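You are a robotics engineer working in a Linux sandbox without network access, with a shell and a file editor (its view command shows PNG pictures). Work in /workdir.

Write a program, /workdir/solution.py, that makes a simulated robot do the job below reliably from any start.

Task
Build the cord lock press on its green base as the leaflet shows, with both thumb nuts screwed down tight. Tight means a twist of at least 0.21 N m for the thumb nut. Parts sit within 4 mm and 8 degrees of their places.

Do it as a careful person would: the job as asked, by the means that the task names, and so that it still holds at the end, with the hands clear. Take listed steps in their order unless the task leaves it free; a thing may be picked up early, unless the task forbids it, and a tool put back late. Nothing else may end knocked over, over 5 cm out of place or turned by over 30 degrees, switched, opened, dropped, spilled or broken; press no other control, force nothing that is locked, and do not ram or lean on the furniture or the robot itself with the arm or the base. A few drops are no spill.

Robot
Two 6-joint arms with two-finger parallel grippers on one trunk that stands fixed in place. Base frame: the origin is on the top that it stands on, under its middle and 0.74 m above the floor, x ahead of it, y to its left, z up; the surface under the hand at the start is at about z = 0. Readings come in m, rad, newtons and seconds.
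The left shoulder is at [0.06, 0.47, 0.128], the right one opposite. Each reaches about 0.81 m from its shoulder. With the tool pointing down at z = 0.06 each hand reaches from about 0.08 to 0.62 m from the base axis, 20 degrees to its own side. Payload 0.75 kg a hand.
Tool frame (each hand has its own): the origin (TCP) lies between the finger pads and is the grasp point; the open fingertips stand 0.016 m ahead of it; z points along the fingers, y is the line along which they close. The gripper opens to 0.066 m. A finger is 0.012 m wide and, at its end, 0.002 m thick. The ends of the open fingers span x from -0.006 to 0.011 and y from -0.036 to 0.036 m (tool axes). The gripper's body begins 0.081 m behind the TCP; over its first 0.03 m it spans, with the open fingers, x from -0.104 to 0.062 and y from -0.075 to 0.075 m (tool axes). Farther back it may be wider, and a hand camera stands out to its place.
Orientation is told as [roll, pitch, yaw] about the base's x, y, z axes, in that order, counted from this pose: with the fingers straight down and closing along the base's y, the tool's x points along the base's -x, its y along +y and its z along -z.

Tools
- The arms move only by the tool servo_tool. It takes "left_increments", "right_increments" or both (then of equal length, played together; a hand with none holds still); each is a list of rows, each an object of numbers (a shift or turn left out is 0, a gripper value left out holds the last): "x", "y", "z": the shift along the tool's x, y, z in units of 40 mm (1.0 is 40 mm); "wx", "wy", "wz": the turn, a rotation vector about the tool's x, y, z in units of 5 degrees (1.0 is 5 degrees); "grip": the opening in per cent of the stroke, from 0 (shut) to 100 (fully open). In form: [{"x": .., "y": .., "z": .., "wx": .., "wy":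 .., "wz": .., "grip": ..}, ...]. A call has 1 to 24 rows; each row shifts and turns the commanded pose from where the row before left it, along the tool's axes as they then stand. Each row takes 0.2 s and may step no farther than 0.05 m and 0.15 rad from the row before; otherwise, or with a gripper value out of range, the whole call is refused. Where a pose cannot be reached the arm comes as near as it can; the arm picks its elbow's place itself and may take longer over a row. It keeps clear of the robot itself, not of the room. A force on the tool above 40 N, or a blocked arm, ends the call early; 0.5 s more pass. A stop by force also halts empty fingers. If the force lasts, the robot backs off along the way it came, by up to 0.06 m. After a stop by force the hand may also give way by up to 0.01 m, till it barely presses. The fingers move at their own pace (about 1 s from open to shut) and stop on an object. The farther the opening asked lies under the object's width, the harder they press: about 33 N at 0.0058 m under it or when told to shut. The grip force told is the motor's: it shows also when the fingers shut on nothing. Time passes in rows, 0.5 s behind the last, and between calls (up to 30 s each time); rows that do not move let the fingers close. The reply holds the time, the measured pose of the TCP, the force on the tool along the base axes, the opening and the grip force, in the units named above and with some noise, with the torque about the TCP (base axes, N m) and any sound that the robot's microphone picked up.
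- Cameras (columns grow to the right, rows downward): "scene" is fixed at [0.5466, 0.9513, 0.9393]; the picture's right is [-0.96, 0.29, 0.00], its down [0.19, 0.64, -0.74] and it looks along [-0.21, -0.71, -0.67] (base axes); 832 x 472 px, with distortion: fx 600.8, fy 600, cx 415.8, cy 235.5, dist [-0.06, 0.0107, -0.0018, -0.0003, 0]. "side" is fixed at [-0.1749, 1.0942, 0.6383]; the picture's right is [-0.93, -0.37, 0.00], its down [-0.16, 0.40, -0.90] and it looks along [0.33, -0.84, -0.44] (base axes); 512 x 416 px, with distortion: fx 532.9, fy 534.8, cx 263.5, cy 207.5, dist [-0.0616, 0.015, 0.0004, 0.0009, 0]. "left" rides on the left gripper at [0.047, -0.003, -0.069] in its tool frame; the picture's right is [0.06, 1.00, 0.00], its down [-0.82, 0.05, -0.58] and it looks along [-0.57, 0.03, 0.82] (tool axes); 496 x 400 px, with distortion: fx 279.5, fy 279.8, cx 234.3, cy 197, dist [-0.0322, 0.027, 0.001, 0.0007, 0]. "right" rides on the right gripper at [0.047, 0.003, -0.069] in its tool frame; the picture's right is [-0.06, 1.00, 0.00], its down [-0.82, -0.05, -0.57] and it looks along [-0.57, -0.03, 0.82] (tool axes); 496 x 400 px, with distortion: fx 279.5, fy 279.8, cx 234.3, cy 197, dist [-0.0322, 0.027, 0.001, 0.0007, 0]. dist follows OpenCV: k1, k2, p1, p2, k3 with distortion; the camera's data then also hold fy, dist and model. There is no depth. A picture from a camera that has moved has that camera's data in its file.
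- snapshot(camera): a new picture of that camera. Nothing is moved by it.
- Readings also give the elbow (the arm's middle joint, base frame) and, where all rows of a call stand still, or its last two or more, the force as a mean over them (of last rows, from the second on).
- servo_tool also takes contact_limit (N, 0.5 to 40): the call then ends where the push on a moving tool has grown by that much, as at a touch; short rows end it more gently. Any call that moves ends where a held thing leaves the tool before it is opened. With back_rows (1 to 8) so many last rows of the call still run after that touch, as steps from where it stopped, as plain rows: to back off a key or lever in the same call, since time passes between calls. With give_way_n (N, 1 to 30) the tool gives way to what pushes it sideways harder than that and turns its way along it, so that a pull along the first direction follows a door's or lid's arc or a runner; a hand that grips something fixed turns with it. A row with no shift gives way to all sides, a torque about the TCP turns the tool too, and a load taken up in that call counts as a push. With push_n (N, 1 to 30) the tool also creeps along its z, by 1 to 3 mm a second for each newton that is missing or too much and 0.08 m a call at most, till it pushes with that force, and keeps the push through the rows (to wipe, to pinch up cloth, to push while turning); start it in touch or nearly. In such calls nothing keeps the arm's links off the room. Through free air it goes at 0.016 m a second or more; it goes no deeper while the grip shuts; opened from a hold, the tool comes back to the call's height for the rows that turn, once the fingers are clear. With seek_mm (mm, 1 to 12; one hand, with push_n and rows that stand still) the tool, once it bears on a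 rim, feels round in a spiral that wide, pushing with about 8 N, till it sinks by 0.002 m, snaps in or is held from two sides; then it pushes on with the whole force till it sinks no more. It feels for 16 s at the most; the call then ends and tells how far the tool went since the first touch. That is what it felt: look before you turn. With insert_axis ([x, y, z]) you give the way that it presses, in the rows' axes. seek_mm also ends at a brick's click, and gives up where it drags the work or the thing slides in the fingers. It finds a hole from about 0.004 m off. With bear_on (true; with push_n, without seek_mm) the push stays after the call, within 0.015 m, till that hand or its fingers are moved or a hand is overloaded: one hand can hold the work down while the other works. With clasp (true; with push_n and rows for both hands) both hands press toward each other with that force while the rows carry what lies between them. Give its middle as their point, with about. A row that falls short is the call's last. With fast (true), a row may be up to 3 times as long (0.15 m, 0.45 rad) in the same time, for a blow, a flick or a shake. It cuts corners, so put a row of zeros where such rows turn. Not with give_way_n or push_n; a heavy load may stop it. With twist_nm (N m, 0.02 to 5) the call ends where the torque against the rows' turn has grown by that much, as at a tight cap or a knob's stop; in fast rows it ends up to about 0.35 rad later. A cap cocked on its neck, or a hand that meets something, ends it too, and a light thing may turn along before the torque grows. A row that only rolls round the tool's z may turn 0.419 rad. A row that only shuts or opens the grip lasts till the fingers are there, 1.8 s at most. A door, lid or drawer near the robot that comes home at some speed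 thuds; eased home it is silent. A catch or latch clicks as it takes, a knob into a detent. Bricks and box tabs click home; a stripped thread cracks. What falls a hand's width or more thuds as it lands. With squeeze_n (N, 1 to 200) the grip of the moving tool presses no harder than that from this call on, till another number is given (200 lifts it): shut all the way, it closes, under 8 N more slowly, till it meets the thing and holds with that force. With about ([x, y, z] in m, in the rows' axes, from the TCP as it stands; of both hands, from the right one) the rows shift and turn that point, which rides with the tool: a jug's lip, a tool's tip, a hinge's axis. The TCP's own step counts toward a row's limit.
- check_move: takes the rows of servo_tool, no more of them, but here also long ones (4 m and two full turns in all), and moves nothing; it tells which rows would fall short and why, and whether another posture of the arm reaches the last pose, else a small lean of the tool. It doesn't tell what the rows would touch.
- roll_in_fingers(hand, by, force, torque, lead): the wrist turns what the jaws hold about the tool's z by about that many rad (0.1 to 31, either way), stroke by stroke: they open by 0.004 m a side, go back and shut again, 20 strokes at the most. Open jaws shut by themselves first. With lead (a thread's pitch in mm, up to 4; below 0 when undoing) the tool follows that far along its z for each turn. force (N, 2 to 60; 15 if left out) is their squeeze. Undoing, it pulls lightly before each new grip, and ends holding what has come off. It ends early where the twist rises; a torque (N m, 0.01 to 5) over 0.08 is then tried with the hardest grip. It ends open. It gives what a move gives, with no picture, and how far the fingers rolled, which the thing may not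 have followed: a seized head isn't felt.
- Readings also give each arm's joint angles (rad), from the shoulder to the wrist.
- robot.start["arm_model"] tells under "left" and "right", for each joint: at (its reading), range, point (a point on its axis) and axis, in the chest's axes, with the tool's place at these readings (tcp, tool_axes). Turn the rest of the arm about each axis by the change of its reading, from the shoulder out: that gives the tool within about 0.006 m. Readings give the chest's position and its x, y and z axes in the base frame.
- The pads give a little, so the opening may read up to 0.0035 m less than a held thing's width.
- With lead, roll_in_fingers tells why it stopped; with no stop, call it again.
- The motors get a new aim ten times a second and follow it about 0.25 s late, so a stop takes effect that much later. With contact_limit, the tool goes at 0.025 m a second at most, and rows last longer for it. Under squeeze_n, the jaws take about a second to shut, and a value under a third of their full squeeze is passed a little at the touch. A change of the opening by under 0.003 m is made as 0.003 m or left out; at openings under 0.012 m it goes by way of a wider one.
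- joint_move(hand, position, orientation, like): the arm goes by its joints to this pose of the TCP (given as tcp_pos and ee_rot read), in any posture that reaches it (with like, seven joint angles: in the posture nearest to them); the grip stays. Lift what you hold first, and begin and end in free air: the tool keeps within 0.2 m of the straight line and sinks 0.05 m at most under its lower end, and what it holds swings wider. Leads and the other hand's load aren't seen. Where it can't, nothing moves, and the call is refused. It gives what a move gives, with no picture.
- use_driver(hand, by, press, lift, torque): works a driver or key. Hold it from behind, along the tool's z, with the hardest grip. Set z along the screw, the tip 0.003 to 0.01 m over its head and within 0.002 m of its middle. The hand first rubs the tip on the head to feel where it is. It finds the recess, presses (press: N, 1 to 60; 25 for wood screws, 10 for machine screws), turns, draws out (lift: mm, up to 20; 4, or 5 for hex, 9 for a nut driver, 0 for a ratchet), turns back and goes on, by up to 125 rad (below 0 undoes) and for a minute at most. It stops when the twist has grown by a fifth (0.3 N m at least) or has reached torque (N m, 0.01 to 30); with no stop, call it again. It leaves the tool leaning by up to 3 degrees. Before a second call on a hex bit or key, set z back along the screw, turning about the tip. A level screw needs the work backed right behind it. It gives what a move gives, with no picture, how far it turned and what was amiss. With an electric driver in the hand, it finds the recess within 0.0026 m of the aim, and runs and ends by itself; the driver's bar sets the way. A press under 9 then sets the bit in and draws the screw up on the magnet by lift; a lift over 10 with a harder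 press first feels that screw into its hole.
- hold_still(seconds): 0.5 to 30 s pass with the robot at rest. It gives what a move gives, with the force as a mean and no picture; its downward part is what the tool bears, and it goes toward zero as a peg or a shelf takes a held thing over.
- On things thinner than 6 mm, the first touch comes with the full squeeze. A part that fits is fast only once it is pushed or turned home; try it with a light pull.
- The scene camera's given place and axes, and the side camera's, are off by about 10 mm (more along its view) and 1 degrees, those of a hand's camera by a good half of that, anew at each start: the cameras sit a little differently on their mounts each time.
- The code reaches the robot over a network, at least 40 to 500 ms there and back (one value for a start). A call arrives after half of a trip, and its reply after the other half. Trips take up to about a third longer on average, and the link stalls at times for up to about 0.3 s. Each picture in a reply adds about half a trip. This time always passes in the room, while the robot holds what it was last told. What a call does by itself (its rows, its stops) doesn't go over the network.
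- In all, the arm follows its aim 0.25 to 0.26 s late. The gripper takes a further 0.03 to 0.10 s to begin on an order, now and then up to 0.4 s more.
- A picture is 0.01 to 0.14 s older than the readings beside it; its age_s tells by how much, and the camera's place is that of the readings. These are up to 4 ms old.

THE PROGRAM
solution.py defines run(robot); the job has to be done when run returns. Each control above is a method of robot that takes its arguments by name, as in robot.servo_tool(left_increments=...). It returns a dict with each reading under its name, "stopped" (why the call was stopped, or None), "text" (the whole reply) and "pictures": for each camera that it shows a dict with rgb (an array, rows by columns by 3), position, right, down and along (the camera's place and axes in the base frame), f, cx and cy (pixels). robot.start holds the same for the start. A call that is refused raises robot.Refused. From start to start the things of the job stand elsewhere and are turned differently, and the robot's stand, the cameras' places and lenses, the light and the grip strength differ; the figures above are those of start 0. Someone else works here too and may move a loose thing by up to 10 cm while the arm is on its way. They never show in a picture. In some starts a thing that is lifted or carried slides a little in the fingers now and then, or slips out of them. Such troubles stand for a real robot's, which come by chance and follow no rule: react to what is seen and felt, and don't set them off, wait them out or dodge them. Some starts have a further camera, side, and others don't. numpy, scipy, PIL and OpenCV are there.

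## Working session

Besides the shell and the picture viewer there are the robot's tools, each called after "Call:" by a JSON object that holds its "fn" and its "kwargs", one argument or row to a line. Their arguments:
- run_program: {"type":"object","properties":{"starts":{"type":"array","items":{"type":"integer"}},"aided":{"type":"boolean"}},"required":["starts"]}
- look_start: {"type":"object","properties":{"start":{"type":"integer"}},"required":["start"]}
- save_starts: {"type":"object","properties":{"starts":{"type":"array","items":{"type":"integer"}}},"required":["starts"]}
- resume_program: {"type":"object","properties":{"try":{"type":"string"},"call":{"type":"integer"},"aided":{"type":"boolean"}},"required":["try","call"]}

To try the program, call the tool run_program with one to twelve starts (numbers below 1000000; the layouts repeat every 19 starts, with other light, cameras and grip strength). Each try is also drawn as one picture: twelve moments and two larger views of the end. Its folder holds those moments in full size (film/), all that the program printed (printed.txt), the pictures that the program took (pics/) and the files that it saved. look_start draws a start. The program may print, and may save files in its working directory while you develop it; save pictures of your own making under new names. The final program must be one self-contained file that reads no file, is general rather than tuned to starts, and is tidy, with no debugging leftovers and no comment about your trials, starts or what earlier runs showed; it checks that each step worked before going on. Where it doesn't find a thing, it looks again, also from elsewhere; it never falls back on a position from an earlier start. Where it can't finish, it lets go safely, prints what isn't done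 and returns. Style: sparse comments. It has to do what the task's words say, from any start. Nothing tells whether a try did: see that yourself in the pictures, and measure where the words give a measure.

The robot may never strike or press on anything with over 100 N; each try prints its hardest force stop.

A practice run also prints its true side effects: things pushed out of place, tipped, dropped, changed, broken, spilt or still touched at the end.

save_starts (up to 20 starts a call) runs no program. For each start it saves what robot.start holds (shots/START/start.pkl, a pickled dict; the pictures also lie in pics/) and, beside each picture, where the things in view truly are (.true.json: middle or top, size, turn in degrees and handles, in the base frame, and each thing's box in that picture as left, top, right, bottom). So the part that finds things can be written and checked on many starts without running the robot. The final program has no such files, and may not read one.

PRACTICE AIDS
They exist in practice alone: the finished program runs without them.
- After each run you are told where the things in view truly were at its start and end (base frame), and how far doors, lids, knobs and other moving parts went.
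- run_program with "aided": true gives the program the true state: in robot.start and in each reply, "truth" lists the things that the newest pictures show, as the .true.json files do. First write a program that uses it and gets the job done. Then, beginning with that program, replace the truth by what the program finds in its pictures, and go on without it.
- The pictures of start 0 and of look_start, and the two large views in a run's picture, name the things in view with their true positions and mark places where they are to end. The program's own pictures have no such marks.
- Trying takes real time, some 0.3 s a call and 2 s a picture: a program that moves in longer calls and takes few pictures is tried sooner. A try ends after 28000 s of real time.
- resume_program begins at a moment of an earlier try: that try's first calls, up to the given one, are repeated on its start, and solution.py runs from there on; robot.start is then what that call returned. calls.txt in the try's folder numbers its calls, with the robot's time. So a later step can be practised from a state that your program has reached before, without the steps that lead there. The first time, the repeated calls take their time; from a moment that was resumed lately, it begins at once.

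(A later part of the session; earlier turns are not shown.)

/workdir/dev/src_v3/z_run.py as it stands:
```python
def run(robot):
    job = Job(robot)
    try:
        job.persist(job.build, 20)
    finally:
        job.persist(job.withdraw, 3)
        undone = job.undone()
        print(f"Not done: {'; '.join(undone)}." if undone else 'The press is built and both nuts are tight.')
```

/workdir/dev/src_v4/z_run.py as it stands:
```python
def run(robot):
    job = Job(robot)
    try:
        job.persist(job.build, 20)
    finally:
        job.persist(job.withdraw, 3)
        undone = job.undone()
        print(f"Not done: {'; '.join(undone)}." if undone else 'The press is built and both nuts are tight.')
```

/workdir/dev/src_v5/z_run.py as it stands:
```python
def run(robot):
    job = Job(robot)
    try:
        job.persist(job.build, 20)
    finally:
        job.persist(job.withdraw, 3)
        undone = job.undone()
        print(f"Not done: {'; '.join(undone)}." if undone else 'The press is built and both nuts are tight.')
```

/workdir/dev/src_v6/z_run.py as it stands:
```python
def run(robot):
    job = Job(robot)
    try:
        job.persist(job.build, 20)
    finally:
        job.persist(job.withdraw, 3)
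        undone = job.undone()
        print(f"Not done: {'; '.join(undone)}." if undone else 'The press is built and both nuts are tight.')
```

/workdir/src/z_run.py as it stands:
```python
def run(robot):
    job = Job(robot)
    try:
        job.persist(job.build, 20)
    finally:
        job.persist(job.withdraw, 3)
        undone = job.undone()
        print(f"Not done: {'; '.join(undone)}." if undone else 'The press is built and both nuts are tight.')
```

```bash
cd /workdir; for r in 94 89 93 41; do echo == $r; grep -E "SHANK|TROUBLE|BLOCKED|Error|Stopped|gripped" runs/030_start$r/log.txt | cut -c1-130 | tr '\n' ';'; echo; tail -12 runs/030_start$r/log.txt | grep -E " at |trim" | cut -c1-150; done
```

```text
== 94
[52] gripped 0.0165 32.6;[74] gripped 0.0165 33.4;[144] SHANK 0.051205799419396576;[157] gripped 0.0087 32.3;[170] SHANK OK;[170] SHANK 0.9872983753626952;[184] gripped 0.0084 32.5;[200] SHANK OK;[205] BLOCKED 0.03786184634591221 13.9;    job.travel(side,up(.06)@T,.012); job.slide(side,up(.027)@T); job.lower(side,T,8*MM); say('BLOCKED',job.tool(side)[2,3],job.arm;    raise Stopped(f"the {self.side} arm {reply['stopped']}");<run_path>.Stopped: the right arm stopped in row 4 (right hand): the force on the tool passed its limit at 52 N (the readings are ;
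  File "solution.py", line 1175, in trim
<run_path>.Stopped: the right arm stopped in row 4 (right hand): the force on the tool passed its limit at 52 N (the readings are from after the stop)
== 89
[53] gripped 0.0166 32.9;[81] gripped 0.0166 33.1;[153] SHANK 1.0734192729670886;[167] gripped 0.0086 33.2;[183] SHANK OK;[183] SHANK 0.2956492502903487;[192] gripped 0.0083 33.0;[206] SHANK OK;[213] BLOCKED 0.03809889618244372 14.7;[214] BLOCKED 0.03754170785234215 28.2;
[200]   trim n=0 [ 0.23 -0.73  4.58]
[201]   at [0.06 0.39 0.78] F [0.3, 0.3, 2.4] lag [ 1.97  4.81 13.34  2.28 -4.03  1.54]
[202]   at [-0.13  0.04  1.49] F [0.9, -0.8, 4.2] lag [  1.97   5.42  17.91   0.46 -11.89  -1.48]
[211]   at [-0.21  0.07 -0.77] F [0.3, 0.2, 2.1] lag [ 0.84  9.65  9.88  4.41 -1.49 -3.13]
[213]   at [ 0.92 -0.05  3.85] F [1.4, -0.9, 14.7] lag [  2.2   22.4   15.94   5.96 -14.32  -3.08]
[214]   trim n=1 [ 2.25 17.14 21.55]
== 93
[54] gripped 0.0166 33.0;[77] gripped 0.0166 32.9;[147] SHANK 0.6905496056358769;[157] gripped 0.0089 33.0;[173] SHANK OK;[173] SHANK 0.45714430366378933;[183] gripped 0.0089 32.7;[199] SHANK OK;[205] BLOCKED 0.038419663806662716 14.8;[206] BLOCKED 0.03817281581834953 34.1;
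[190]   trim n=0 [ 1.17 -0.57  6.66]
[191]   at [-0.48  1.27 -0.22] F [1.4, 1.8, 2.6] lag [ 0.33 -0.92 13.34 -4.57 -9.14  3.73]
[195]   at [ 0.13 -0.23  2.46] F [5.2, 5.9, 7.0] lag [  8.34   3.09  14.47 -10.15   7.2   16.46]
[203]   at [-0.71  0.03 -0.48] F [-0.9, -2.6, 2.2] lag [-3.77  4.51  3.21 -1.14  0.47 -2.28]
[205]   at [1.6  0.14 4.7 ] F [1.5, -0.3, 14.8] lag [  8.75  18.57  12.45  -2.77 -10.88   6.18]
[206]   trim n=1 [ 1.05 18.01 18.81]
== 41
[57] gripped 0.0165 31.3;[86] gripped 0.0165 31.3;[156] SHANK 0.7098574629374921;[168] gripped 0.0087 31.1;[182] SHANK OK;[182] SHANK 0.0493509681306981;[200] gripped 0.0087 31.1;[220] SHANK OK;[228] BLOCKED 0.037439675109516346 13.2;[229] BLOCKED 0.03729283636149808 29.4;
[212]   at [-0.58  0.49  0.18] F [1.2, -1.6, 2.0] lag [ -1.29   8.84   9.07  15.65  -1.5  -15.9 ]
[216]   at [-0.03 -2.21  2.99] F [-1.7, 0.6, 14.1] lag [-12.39  24.33  22.69  33.07  -3.4  -23.49]
[226]   at [-0.68 -0.8  -1.61] F [-3.3, -1.8, 0.4] lag [ 1.34  7.94  1.81 -5.93 -0.2   0.17]
[228]   at [ 0.48 -0.4   3.45] F [-0.1, -0.5, 13.2] lag [  2.17  17.17   9.83   1.38 -17.46  -6.43]
[229]   trim n=1 [ 1.56 17.02 17.41]
```

```bash
cd /workdir && cat dev/final.sh && grep -n "push > 15" -r src && wc -l src/*.py
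```

```text
#!/bin/sh
cd /workdir; cat src/[a-x]_*.py src/z_run.py | grep -v '^ *debug(' > solution.py; python -m py_compile solution.py; python -m pyflakes solution.py 2>/dev/null; grep -n debug solution.py; wc -l solution.py
src/e_arm.py:122:            if max(np.abs(self.miss(goal)) / (sideways, upward, 0.012)) < leeway or self.push > 15:
  134 src/a_geom.py
  476 src/b_vision.py
  205 src/c_map.py
  236 src/d_find.py
  161 src/e_arm.py
  115 src/f_room.py
  775 src/g_job.py
   34 src/y_tools.py
    8 src/z_run.py
 2144 total
```

```bash
cd /workdir && cat src/e_arm.py
```

```text
# ---------------------------------------------------------------- moving an arm

SAG = np.array([0, 0.016, 0.010, 0, 0, 0])
FRICTION = np.array([3.5, 9, 8, 2, 3, 4]) * 1e-3
MOST_LAG = np.array([25, 35, 35, 25, 25, 25]) * 1e-3
FREE_LAG = np.array([12, 22, 20, 12, 14, 18]) * 1e-3
FULL_OPENING = 0.066


class Stopped(Trouble):
    """The robot ended a move early; its motors then aim at where it is."""


class Link:
    """The robot, with its latest readings."""

    def __init__(self, robot):
        self.robot, self.state = robot, robot.start

    def call(self, control, **arguments):
        try:
            reply = getattr(self.robot, control)(**arguments)
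        except self.robot.Refused as refusal:
            raise Trouble(f'the robot refused: {refusal}') from refusal
        if 'clock' in reply:
            self.state = reply
        return reply


class Arm:
    """Moves in joint readings: command is the motors' aim, strain how they lean on their friction."""

    def __init__(self, link, side):
        self.link, self.side = link, side
        self.command = self.joints - SAG
        self.strain = np.zeros(6)
        self.wrist_drags = []

    def read(self, name):
        return self.link.state[f'{self.side}_{name}']

    @property
    def joints(self):
        """The joint readings, steadied by the reading of the tool's pose."""
        q = np.delete(self.read('joint angles'), 2)
        axes = Rotation.from_euler('xyz', self.read('ee_rot')).as_matrix() @ DOWN
        miss = gap(forward(self.side, q), pose(self.read('tcp_pos'), axes))
        J = jacobian(self.side, q)
        weighted = J.T * np.repeat([0.3 * MM, 0.001], 3) ** -2.0
        return q + np.linalg.solve(weighted @ J + np.eye(6) / 0.0005 ** 2, weighted @ miss)

    @property
    def opening(self):
        return self.read('width')

    def picture(self):
        reply = self.link.call('snapshot', camera=self.side)
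        return View(self.side, reply['pictures'][self.side], self.joints, self.opening)

    def row(self, start, end):
        change = gap(forward(self.side, start), forward(self.side, end))
        values = np.r_[change[:3] / 0.04, change[3:] / (5 * DEG)].round(9).tolist()
        return dict(zip(('x', 'y', 'z', 'wx', 'wy', 'wz'), values))

    def play(self, commands, opening=None, **options):
        """One row for each command."""
        for start in range(0, len(commands), 24):
            aims = np.array([self.command, *commands[start:start + 24]])
            rows = [self.row(a, b) for a, b in zip(aims, aims[1:])]
            if opening is not None:
                rows[0]['grip'] = float(np.clip(100 * opening / FULL_OPENING, 0, 100))
            reply = self.link.call('servo_tool', **{f'{self.side}_increments': rows}, **options)
            if reply['stopped']:
                self.command, self.strain = self.joints, np.zeros(6)
                raise Stopped(f"the {self.side} arm {reply['stopped']}")
            self.command = aims[-1]
            for change in np.diff(aims, axis=0):
                self.strain = np.clip(self.strain + change / FRICTION, -1, 1)

    def eased(self, path, pace=1.0):
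        """Commands along a path of joint readings that start and end gently."""
        corners = np.array([self.command] + [q - SAG for q in path])
        dense = np.vstack([np.linspace(a, b, 8, endpoint=False) for a, b in zip(corners, corners[1:])]
                          + [corners[-1]])
        poses = [forward(self.side, q) for q in dense]
        gaps = np.array([gap(a, b) for a, b in zip(poses, poses[1:])])
        way = np.r_[0, np.cumsum(np.maximum(norm(gaps[:, :3]) / 0.04, norm(gaps[:, 3:]) / 0.13) + 1e-6)]
        rows = int(way[-1] / pace) + 3
        speeds = np.minimum(np.minimum(np.arange(rows) + 1, rows - np.arange(rows)), 3)
        marks = np.cumsum(speeds) / speeds.sum() * way[-1]
        return list(np.stack([np.interp(marks, way, c) for c in dense.T], 1))

    def move(self, path, opening=None, pace=1.0):
        self.play(self.eased(path, pace), opening)
        level = self.joints - SAG
        self.command = np.clip(self.command, level - FREE_LAG, level + FREE_LAG)

    def nudge(self, goal):
        """A short move that allows for friction; the light wrist makes up for the heavy joints."""
        q = self.joints
        change = goal - q
        left_over = change[:3] * (np.abs(change[:3]) < (0.0012, 0.003, 0.005))
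        J = np.kron(np.eye(2), forward(self.side, q)[:3, :3]) @ jacobian(self.side, q)
        level = J[[0, 1, 5]]
        change += np.r_[-left_over, np.linalg.solve(level[:, 3:], level[:, :3] @ left_over)]
        change[3:] *= np.abs(change[3:]) > 0.0012
        start = self.command + FRICTION * (np.sign(change) - self.strain) * (change != 0)
        rows = int(max(norm(J[:3] @ change) / (5 * MM), norm(J[3:] @ change) / 0.03)) + 1
        end = start + change
        end = np.clip(end, goal - SAG - MOST_LAG, goal - SAG + MOST_LAG)
        self.play(list(np.linspace(start, end, rows + 1)[1:]))

    def miss(self, goal):
        """How far the tool is from a goal: sideways, upward and turned."""
        here, there = forward(self.side, self.joints), forward(self.side, goal)
        off = here[:3, 3] - there[:3, 3]
        return norm(off[:2]), off[2], norm(gap(here, there)[3:])

    def trim(self, goal, sideways=0.5 * MM, upward=2.2 * MM):
        """Nudges until the tool is near enough, asking less the longer it takes, or bears on something."""
        for leeway in np.linspace(1, 3, 17):
            if max(np.abs(self.miss(goal)) / (sideways, upward, 0.012)) < leeway or self.push > 15:
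                break
            self.nudge(goal)
        debug('trim', round(8 * leeway - 8), *self.miss(goal))

    @property
    def lag(self):
        return self.command - self.joints

    def relax(self, lag):
        """Takes the strain of nudging out of the heavy joints, which would else creep on."""
        self.play([np.r_[(self.joints + lag)[:3], self.command[3:]]])

    def grip(self, opening):
        self.play([self.command], opening)

    def roll(self, angle, rate=0.4, **options):
        """Turns the last joint alone, to an angle counted clockwise."""
        end = np.r_[self.command[:5], SIDES[self.side] * angle]
        rows = int(abs(end[5] - self.command[5]) / rate) + 1
        self.play(list(np.linspace(self.command, end, rows + 1)[1:]), **options)

    @property
    def rolled(self):
        return SIDES[self.side] * self.command[5]

    @property
    def push(self):
        return self.read('contact_force')[2]

    @property
    def twist(self):
        """The torque against a clockwise turn, the wrist's friction included."""
        return -np.dot(self.read('ft_torque'), forward(self.side, self.joints)[:3, 2])

    @property
    def net_twist(self):
        return self.twist - max(np.median(self.wrist_drags), 0.08)
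```

```bash
cd /workdir && sh dev/final.sh && cp solution.py dev/final_v3.py && mkdir -p dev/src_v7 && cp src/*.py dev/src_v7/ && diff dev/final_v2.py solution.py
```

```text
2085 solution.py
1168c1168
<         """Nudges until the tool is near enough, asking less the longer it takes."""
---
>         """Nudges until the tool is near enough, asking less the longer it takes, or bears on something."""
1170c1170
<             if max(np.abs(self.miss(goal)) / (sideways, upward, 0.012)) < leeway:
---
>             if max(np.abs(self.miss(goal)) / (sideways, upward, 0.012)) < leeway or self.push > 15:
1375c1375
<     """The tool's poses on a resting part; a lying one can also be taken by its ends."""
---
>     """The tool's poses on a resting part; a lying one can also be taken by its ends, or its shank."""
1379a1380,1381
>     if rest == LYING and kind is PUNCH:
>         found += [up(-20 * MM) @ grasp(kind, tilt * DEG) @ up(-2 * MM) for tilt in (-110, -90, -70, 70, 90, 110)]
1406,1407c1408,1414
< def width(kind, hold=DOWN):
<     return kind.height if abs(hold[2, 1]) > 0.7 else 2 * kind.body.ry
---
> def width(kind, hold=None):
>     """How far apart the fingers are in a hold, or in the plain grasp."""
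>     hold = grasp(kind) if hold is None else hold
>     if abs(hold[2, 1]) > 0.7:
>         return kind.height
>     by_shank = kind is PUNCH and apply(hold, (0, 0, 13 * MM))[2] < kind.body.low - 8 * MM
>     return 2 * (kind.shape[1] if by_shank else kind.body).ry
1769,1770c1776,1777
<         self.slide(side, at(0), 12 * MM)
<         if not all(self.look(side, thing)):
---
>         self.lower(side, at(0), 8 * MM)
>         if self.tool(side)[2, 3] > at(6 * MM)[2, 3] or not all(self.look(side, thing)):
```

Call:
{"fn": "run_program", "kwargs": {
  "starts": [116,117,118,119,120,121]
}}

```text
start 116: the program ran to its end; ended at 2307 s after 1252 calls; force stops 0; side effects: none; picture: runs/031_start116/film.png
truly, at the start (base frame, m): press base middle [0.322, -0.037, 0.067], turned -106.0 degrees; press nest middle [0.418, 0.097, 0.013], turned -100.0 degrees; brass punch middle [0.295, -0.28, 0.019], turned 64.0 degrees; press nest middle [0.211, -0.16, 0.013], turned 42.0 degrees; brass punch middle [0.223, -0.054, 0.019], turned -127.0 degrees; press nest middle [0.147, 0.022, 0.013], turned -82.0 degrees; brass punch middle [0.435, -0.063, 0.019], turned 133.0 degrees; stop collar middle [0.502, 0.169, 0.01], turned 81.0 degrees; return spring middle [0.356, 0.115, 0.023], turned 163.0 degrees; stop collar middle [0.167, -0.027, 0.01], turned 8.0 degrees; return spring middle [0.249, 0.159, 0.023], turned -66.0 degrees; punch plate middle [0.135, -0.226, 0.006], turned 105.0 degrees; palm bar middle [0.5, -0.049, 0.007], turned -92.0 degrees; thumb nut middle [0.344, -0.375, 0.007], turned -33.0 degrees; thumb nut middle [0.441, -0.242, 0.007], turned -89.0 degrees; punch holder middle [0.31, -0.22, 0.012], turned 0.0 degrees
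truly, at the end (base frame, m): press base middle [0.322, -0.037, 0.067], turned -106.0 degrees; press nest middle [0.332, -0.002, 0.028], turned 137.0 degrees; brass punch middle [0.295, -0.28, 0.019], turned 64.0 degrees; press nest middle [0.312, -0.07, 0.032], turned -10.0 degrees; brass punch middle [0.223, -0.054, 0.019], turned -127.0 degrees; press nest middle [0.322, -0.037, 0.028], turned -174.0 degrees; brass punch middle [0.435, -0.063, 0.019], turned 133.0 degrees; stop collar middle [0.301, -0.106, 0.032], turned -11.0 degrees; return spring middle [0.301, -0.107, 0.065], turned -41.0 degrees; stop collar middle [0.342, 0.033, 0.032], turned -53.0 degrees; return spring middle [0.343, 0.033, 0.065], turned 5.0 degrees; punch plate middle [0.323, -0.024, 0.093], turned -107.0 degrees; palm bar middle [0.5, -0.049, 0.007], turned -92.0 degrees; thumb nut middle [0.344, -0.375, 0.007], turned -33.0 degrees; thumb nut middle [0.441, -0.242, 0.007], turned -89.0 degrees; large housing middle [0.245, 0.355, 0.018], turned -106.0 degrees
Setback: the plate does not sit in its place.
Setback: no hand can bring a plate to its place.
Setback: no plate was found.
Setback: the plate is not between the fingers.
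Setback: no plate was found.
Setback: no plate was found.
Setback: no plate was found.
Setback: no plate was found.
Setback: no plate was found.
Setback: the plate is not where it was.
Setback: no plate was found.
Setback: no plate was found.
Setback: no plate was found.
Setback: no plate was found.
Setback: no plate was found.
Setback: no plate was found.
Setback: no plate was found.
Setback: no plate was found.
Setback: no plate was found.
Setback: no plate was found.
Not done: a plate is not fitted; a punch is not fitted; a punch is not fitted; a punch is not fitted; a bar is not fitted; a nut is not fitted; a nut is not fitted.

start 117: the program ran to its end; ended at 1966 s after 1177 calls; force stops 0; side effects: none; picture: runs/031_start117/film.png
truly, at the start (base frame, m): press base middle [0.334, -0.073, 0.067], turned -86.0 degrees; press nest middle [0.205, 0.131, 0.013], turned 6.0 degrees; brass punch middle [0.185, -0.275, 0.019], turned -168.0 degrees; press nest middle [0.192, -0.012, 0.013], turned 122.0 degrees; brass punch middle [0.156, -0.069, 0.019], turned 160.0 degrees; press nest middle [0.156, 0.134, 0.013], turned 14.0 degrees; brass punch middle [0.251, 0.075, 0.019], turned -144.0 degrees; stop collar middle [0.371, 0.088, 0.01], turned 114.0 degrees; return spring middle [0.456, 0.127, 0.023], turned 88.0 degrees; stop collar middle [0.227, -0.118, 0.01], turned -1.0 degrees; return spring middle [0.252, 0.02, 0.023], turned -38.0 degrees; punch plate middle [0.096, 0.026, 0.006], turned 94.0 degrees; palm bar middle [0.42, -0.053, 0.007], turned -88.0 degrees; thumb nut middle [0.419, -0.273, 0.007], turned -157.0 degrees; thumb nut middle [0.197, -0.164, 0.007], turned -110.0 degrees; punch holder middle [0.26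, -0.22, 0.012], turned 0.0 degrees
truly, at the end (base frame, m): press base middle [0.327, -0.074, 0.067], turned -84.0 degrees; press nest middle [0.33, -0.109, 0.028], turned -108.0 degrees; brass punch middle [0.326, -0.074, 0.089], turned -162.0 degrees; press nest middle [0.327, -0.073, 0.028], turned -21.0 degrees; brass punch middle [0.323, -0.038, 0.089], turned -107.0 degrees; press nest middle [0.323, -0.039, 0.028], turned 49.0 degrees; brass punch middle [0.33, -0.11, 0.089], turned 131.0 degrees; stop collar middle [0.319, -0.002, 0.032], turned 120.0 degrees; return spring middle [0.334, -0.146, 0.064], turned 118.0 degrees; stop collar middle [0.334, -0.146, 0.032], turned 63.0 degrees; return spring middle [0.319, -0.001, 0.064], turned 102.0 degrees; punch plate middle [0.326, -0.073, 0.092], turned 96.0 degrees; palm bar middle [0.327, -0.074, 0.115], turned 96.0 degrees; thumb nut middle [0.334, -0.145, 0.129], turned -167.0 degrees; thumb nut middle [0.319, -0.002, 0.129], turned -3.0 degrees; large housing middle [0.21, 0.44, 0.018], turned -85.0 degrees
Setback: the nut is not between the fingers.
The press is built and both nuts are tight.

start 118: the program ran to its end; ended at 1234 s after 909 calls; force stops 0; side effects: none; picture: runs/031_start118/film.png
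truly, at the start (base frame, m): press base middle [0.14, -0.04, 0.067], turned -93.0 degrees; press nest middle [0.383, -0.096, 0.013], turned 90.0 degrees; brass punch middle [0.222, -0.296, 0.019], turned -95.0 degrees; press nest middle [0.163, 0.224, 0.013], turned -156.0 degrees; brass punch middle [0.289, -0.102, 0.019], turned -29.0 degrees; press nest middle [0.389, -0.043, 0.013], turned 42.0 degrees; brass punch middle [0.459, -0.189, 0.019], turned -12.0 degrees; stop collar middle [0.26, 0.192, 0.01], turned 174.0 degrees; return spring middle [0.469, 0.204, 0.023], turned -154.0 degrees; stop collar middle [0.294, -0.023, 0.01], turned -167.0 degrees; return spring middle [0.429, -0.147, 0.023], turned -173.0 degrees; punch plate middle [0.329, 0.101, 0.006], turned -81.0 degrees; palm bar middle [0.483, 0.079, 0.007], turned -87.0 degrees; thumb nut middle [0.456, -0.082, 0.007], turned 115.0 degrees; thumb nut middle [0.341, -0.247, 0.007], turned 94.0 degrees; punch holder middle [0.31, -0.17, 0.012], turned 0.0 degrees
truly, at the end (base frame, m): press base middle [0.14, -0.04, 0.067], turned -93.0 degrees; press nest middle [0.142, -0.004, 0.028], turned -123.0 degrees; brass punch middle [0.14, -0.04, 0.089], turned 156.0 degrees; press nest middle [0.141, -0.04, 0.028], turned 156.0 degrees; brass punch middle [0.141, -0.005, 0.089], turned 89.0 degrees; press nest middle [0.138, -0.075, 0.028], turned 36.0 degrees; brass punch middle [0.139, -0.077, 0.089], turned -102.0 degrees; stop collar middle [0.144, 0.032, 0.032], turned 79.0 degrees; return spring middle [0.144, 0.033, 0.064], turned -161.0 degrees; stop collar middle [0.137, -0.112, 0.032], turned -63.0 degrees; return spring middle [0.137, -0.112, 0.064], turned 156.0 degrees; punch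 plate middle [0.14, -0.04, 0.092], turned -93.0 degrees; palm bar middle [0.14, -0.04, 0.115], turned -93.0 degrees; thumb nut middle [0.144, 0.032, 0.129], turned -172.0 degrees; thumb nut middle [0.136, -0.112, 0.128], turned -90.0 degrees; large housing middle [0.245, 0.405, 0.018], turned -106.0 degrees
The press is built and both nuts are tight.

start 119: the program ran to its end; ended at 1589 s after 1027 calls; force stops 0; side effects: none; picture: runs/031_start119/film.png
truly, at the start (base frame, m): press base middle [0.243, -0.006, 0.067], turned 176.0 degrees; press nest middle [0.11, 0.118, 0.013], turned 148.0 degrees; brass punch middle [0.399, -0.284, 0.019], turned -111.0 degrees; press nest middle [0.462, 0.203, 0.013], turned 146.0 degrees; brass punch middle [0.297, -0.09, 0.019], turned -167.0 degrees; press nest middle [0.321, 0.136, 0.013], turned -77.0 degrees; brass punch middle [0.427, 0.001, 0.019], turned 0.0 degrees; stop collar middle [0.38, 0.055, 0.01], turned -54.0 degrees; return spring middle [0.272, 0.095, 0.023], turned 122.0 degrees; stop collar middle [0.459, 0.11, 0.01], turned 47.0 degrees; return spring middle [0.327, 0.229, 0.023], turned 24.0 degrees; punch plate middle [0.174, -0.188, 0.006], turned 81.0 degrees; palm bar middle [0.498, -0.179, 0.007], turned -98.0 degrees; thumb nut middle [0.304, -0.25, 0.007], turned 9.0 degrees; thumb nut middle [0.222, -0.315, 0.007], turned -22.0 degrees; punch holder middle [0.31, -0.17, 0.012], turned 0.0 degrees
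truly, at the end (base frame, m): press base middle [0.243, -0.006, 0.067], turned 176.0 degrees; press nest middle [0.243, -0.007, 0.028], turned -173.0 degrees; brass punch middle [0.207, -0.003, 0.089], turned 61.0 degrees; press nest middle [0.278, -0.009, 0.028], turned -130.0 degrees; brass punch middle [0.279, -0.008, 0.089], turned -111.0 degrees; press nest middle [0.207, -0.004, 0.028], turned -94.0 degrees; brass punch middle [0.244, -0.005, 0.089], turned -95.0 degrees; stop collar middle [0.171, -0.001, 0.032], turned 63.0 degrees; return spring middle [0.315, -0.01, 0.064], turned 107.0 degrees; stop collar middle [0.315, -0.012, 0.032], turned -18.0 degrees; return spring middle [0.17, 0.0, 0.064], turned -161.0 degrees; punch plate middle [0.243, -0.006, 0.092], turned -4.0 degrees; palm bar middle [0.243, -0.006, 0.115], turned 176.0 degrees; thumb nut middle [0.171, -0.001, 0.129], turned -107.0 degrees; thumb nut middle [0.315, -0.012, 0.128], turned -172.0 degrees; large housing middle [0.245, 0.405, 0.018], turned -106.0 degrees
Setback: the collar does not sit in its place.
The press is built and both nuts are tight.

start 120: the program ran to its end; ended at 1350 s after 1000 calls; force stops 0; side effects: none; picture: runs/031_start120/film.png
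truly, at the start (base frame, m): press base middle [0.346, -0.038, 0.067], turned -86.0 degrees; press nest middle [0.139, 0.192, 0.013], turned 53.0 degrees; brass punch middle [0.227, -0.128, 0.019], turned -12.0 degrees; press nest middle [0.22, 0.089, 0.013], turned -164.0 degrees; brass punch middle [0.594, -0.249, 0.019], turned 68.0 degrees; press nest middle [0.353, 0.183, 0.013], turned 84.0 degrees; brass punch middle [0.288, -0.239, 0.019], turned -25.0 degrees; stop collar middle [0.437, 0.174, 0.01], turned -47.0 degrees; return spring middle [0.435, 0.014, 0.023], turned -22.0 degrees; stop collar middle [0.373, 0.1, 0.01], turned 145.0 degrees; return spring middle [0.272, 0.266, 0.023], turned 170.0 degrees; punch plate middle [0.189, -0.006, 0.006], turned 15.0 degrees; palm bar middle [0.445, -0.135, 0.007], turned -100.0 degrees; thumb nut middle [0.2, -0.192, 0.007], turned -23.0 degrees; thumb nut middle [0.34, -0.348, 0.007], turned -19.0 degrees; punch holder middle [0.31, -0.17, 0.012], turned 0.0 degrees
truly, at the end (base frame, m): press base middle [0.347, -0.038, 0.067], turned -86.0 degrees; press nest middle [0.349, -0.074, 0.028], turned 133.0 degrees; brass punch middle [0.345, -0.001, 0.089], turned -55.0 degrees; press nest middle [0.346, -0.038, 0.028], turned -70.0 degrees; press nest middle [0.344, -0.002, 0.028], turned -2.0 degrees; brass punch middle [0.349, -0.074, 0.089], turned -112.0 degrees; stop collar middle [0.352, -0.109, 0.032], turned -42.0 degrees; return spring middle [0.351, -0.111, 0.064], turned -19.0 degrees; stop collar middle [0.342, 0.034, 0.032], turned 165.0 degrees; return spring middle [0.342, 0.033, 0.064], turned -154.0 degrees; punch plate middle [0.347, -0.038, 0.092], turned 94.0 degrees; palm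 bar middle [0.347, -0.038, 0.115], turned -86.0 degrees; thumb nut middle [0.342, 0.034, 0.129], turned 151.0 degrees; thumb nut middle [0.352, -0.11, 0.128], turned 161.0 degrees; large housing middle [0.245, 0.405, 0.018], turned -106.0 degrees; large housing middle [0.26, 0.49, 0.018], turned -85.0 degrees
The press is built and both nuts are tight.

start 121: the program ran to its end; ended at 1415 s after 886 calls; force stops 0; side effects: none; picture: runs/031_start121/film.png
truly, at the start (base frame, m): press base middle [0.345, -0.079, 0.067], turned -101.0 degrees; press nest middle [0.39, 0.063, 0.013], turned 29.0 degrees; brass punch middle [0.167, -0.153, 0.019], turned 82.0 degrees; press nest middle [0.492, 0.022, 0.013], turned 170.0 degrees; brass punch middle [0.392, -0.43, 0.019], turned 74.0 degrees; press nest middle [0.212, -0.086, 0.013], turned -28.0 degrees; brass punch middle [0.399, -0.219, 0.019], turned 68.0 degrees; stop collar middle [0.073, -0.04, 0.01], turned -131.0 degrees; return spring middle [0.443, 0.062, 0.023], turned -124.0 degrees; stop collar middle [0.475, 0.12, 0.01], turned 121.0 degrees; return spring middle [0.507, -0.214, 0.023], turned -112.0 degrees; punch plate middle [0.246, 0.042, 0.006], turned 89.0 degrees; palm bar middle [0.447, -0.1, 0.007], turned -93.0 degrees; thumb nut middle [0.445, -0.306, 0.007], turned -60.0 degrees; thumb nut middle [0.261, -0.384, 0.007], turned -34.0 degrees; large housing middle [0.27, 0.235, 0.018], turned -82.0 degrees
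truly, at the end (base frame, m): press base middle [0.338, -0.078, 0.067], turned -96.0 degrees; press nest middle [0.334, -0.114, 0.028], turned -21.0 degrees; brass punch middle [0.342, -0.042, 0.089], turned -180.0 degrees; press nest middle [0.342, -0.043, 0.028], turned -154.0 degrees; brass punch middle [0.334, -0.114, 0.089], turned -178.0 degrees; press nest middle [0.338, -0.078, 0.028], turned -123.0 degrees; brass punch middle [0.338, -0.078, 0.089], turned 40.0 degrees; stop collar middle [0.331, -0.15, 0.032], turned 158.0 degrees; return spring middle [0.347, -0.006, 0.064], turned -119.0 degrees; stop collar middle [0.346, -0.007, 0.032], turned 84.0 degrees; return spring middle [0.331, -0.151, 0.064], turned 151.0 degrees; punch plate middle [0.338, -0.078, 0.092], turned 83.0 degrees; palm bar middle [0.338, -0.079, 0.115], turned 84.0 degrees; thumb nut middle [0.33, -0.15, 0.128], turned 123.0 degrees; thumb nut middle [0.346, -0.007, 0.129], turned -86.0 degrees; large housing middle [0.26, 0.39, 0.018], turned -85.0 degrees
The press is built and both nuts are tight.
```

```bash
cd /workdir && ls runs/031_start116 runs/031_start116/film && ls runs/031_start116/pics | wc -l && head -c 1500 runs/031_start116/calls.txt
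```

```text
runs/031_start116:
calls.txt
film
film.png
pics
printed.txt
solution.py

runs/031_start116/film:
00_0s.png
01_57s.png
02_127s.png
03_215s.png
04_334s.png
05_511s.png
06_707s.png
07_986s.png
08_1246s.png
09_1613s.png
10_1886s.png
11_2307s.png
934
1 2.2 s servo_tool
2 4.1 s servo_tool
3 4.2 s snapshot
4 5.9 s servo_tool
5 6.0 s snapshot
6 8.6 s servo_tool
7 8.7 s snapshot
8 10.6 s servo_tool
9 10.8 s snapshot
10 13.4 s servo_tool
11 13.5 s snapshot
12 15.4 s servo_tool
13 15.5 s snapshot
14 20.1 s servo_tool
15 20.2 s snapshot
16 22.7 s servo_tool
17 22.8 s snapshot
18 24.7 s servo_tool
19 24.8 s snapshot
20 27.8 s servo_tool
21 27.9 s snapshot
22 30.6 s servo_tool
23 33.3 s servo_tool
24 33.4 s snapshot
25 35.1 s servo_tool
26 35.2 s snapshot
27 37.8 s servo_tool
28 37.9 s snapshot
29 39.8 s servo_tool
30 39.9 s snapshot
31 42.5 s servo_tool
32 42.6 s snapshot
33 44.5 s servo_tool
34 44.6 s snapshot
35 49.2 s servo_tool
36 49.3 s snapshot
37 51.8 s servo_tool
38 51.9 s snapshot
39 53.9 s servo_tool
40 54.0 s snapshot
41 56.9 s servo_tool
42 57.0 s snapshot
43 91.5 s servo_tool
44 91.7 s snapshot
45 93.1 s servo_tool
46 94.5 s servo_tool
47 95.4 s servo_tool
48 96.2 s servo_tool
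49 97.3 s servo_tool
50 98.3 s servo_tool
51 99.4 s servo_tool
52 99.5 s snapshot
53 100.6 s servo_tool
54 101.4 s servo_tool
55 102.2 s servo_tool
56 103.5 s servo_tool
57 105.1 s servo_tool
58 106.8 s servo_tool
59 106.9 s snapshot
60 112.7 s servo_tool
61 118.1 s servo_tool
62 120.0 s servo_tool
63 120.1 s snapshot
64 122.4 s servo_tool
65 123.8 s servo_tool
66 124.8 s servo_tool
67 124.9 s snapshot
68 126.0 s servo_tool
69 127.0 s servo_tool
70 127.1 s snapshot
71 128.8 s servo_tool
72 130.6 s servo_tool
73 132.3 s servo_tool
74 132.4 s sna
```

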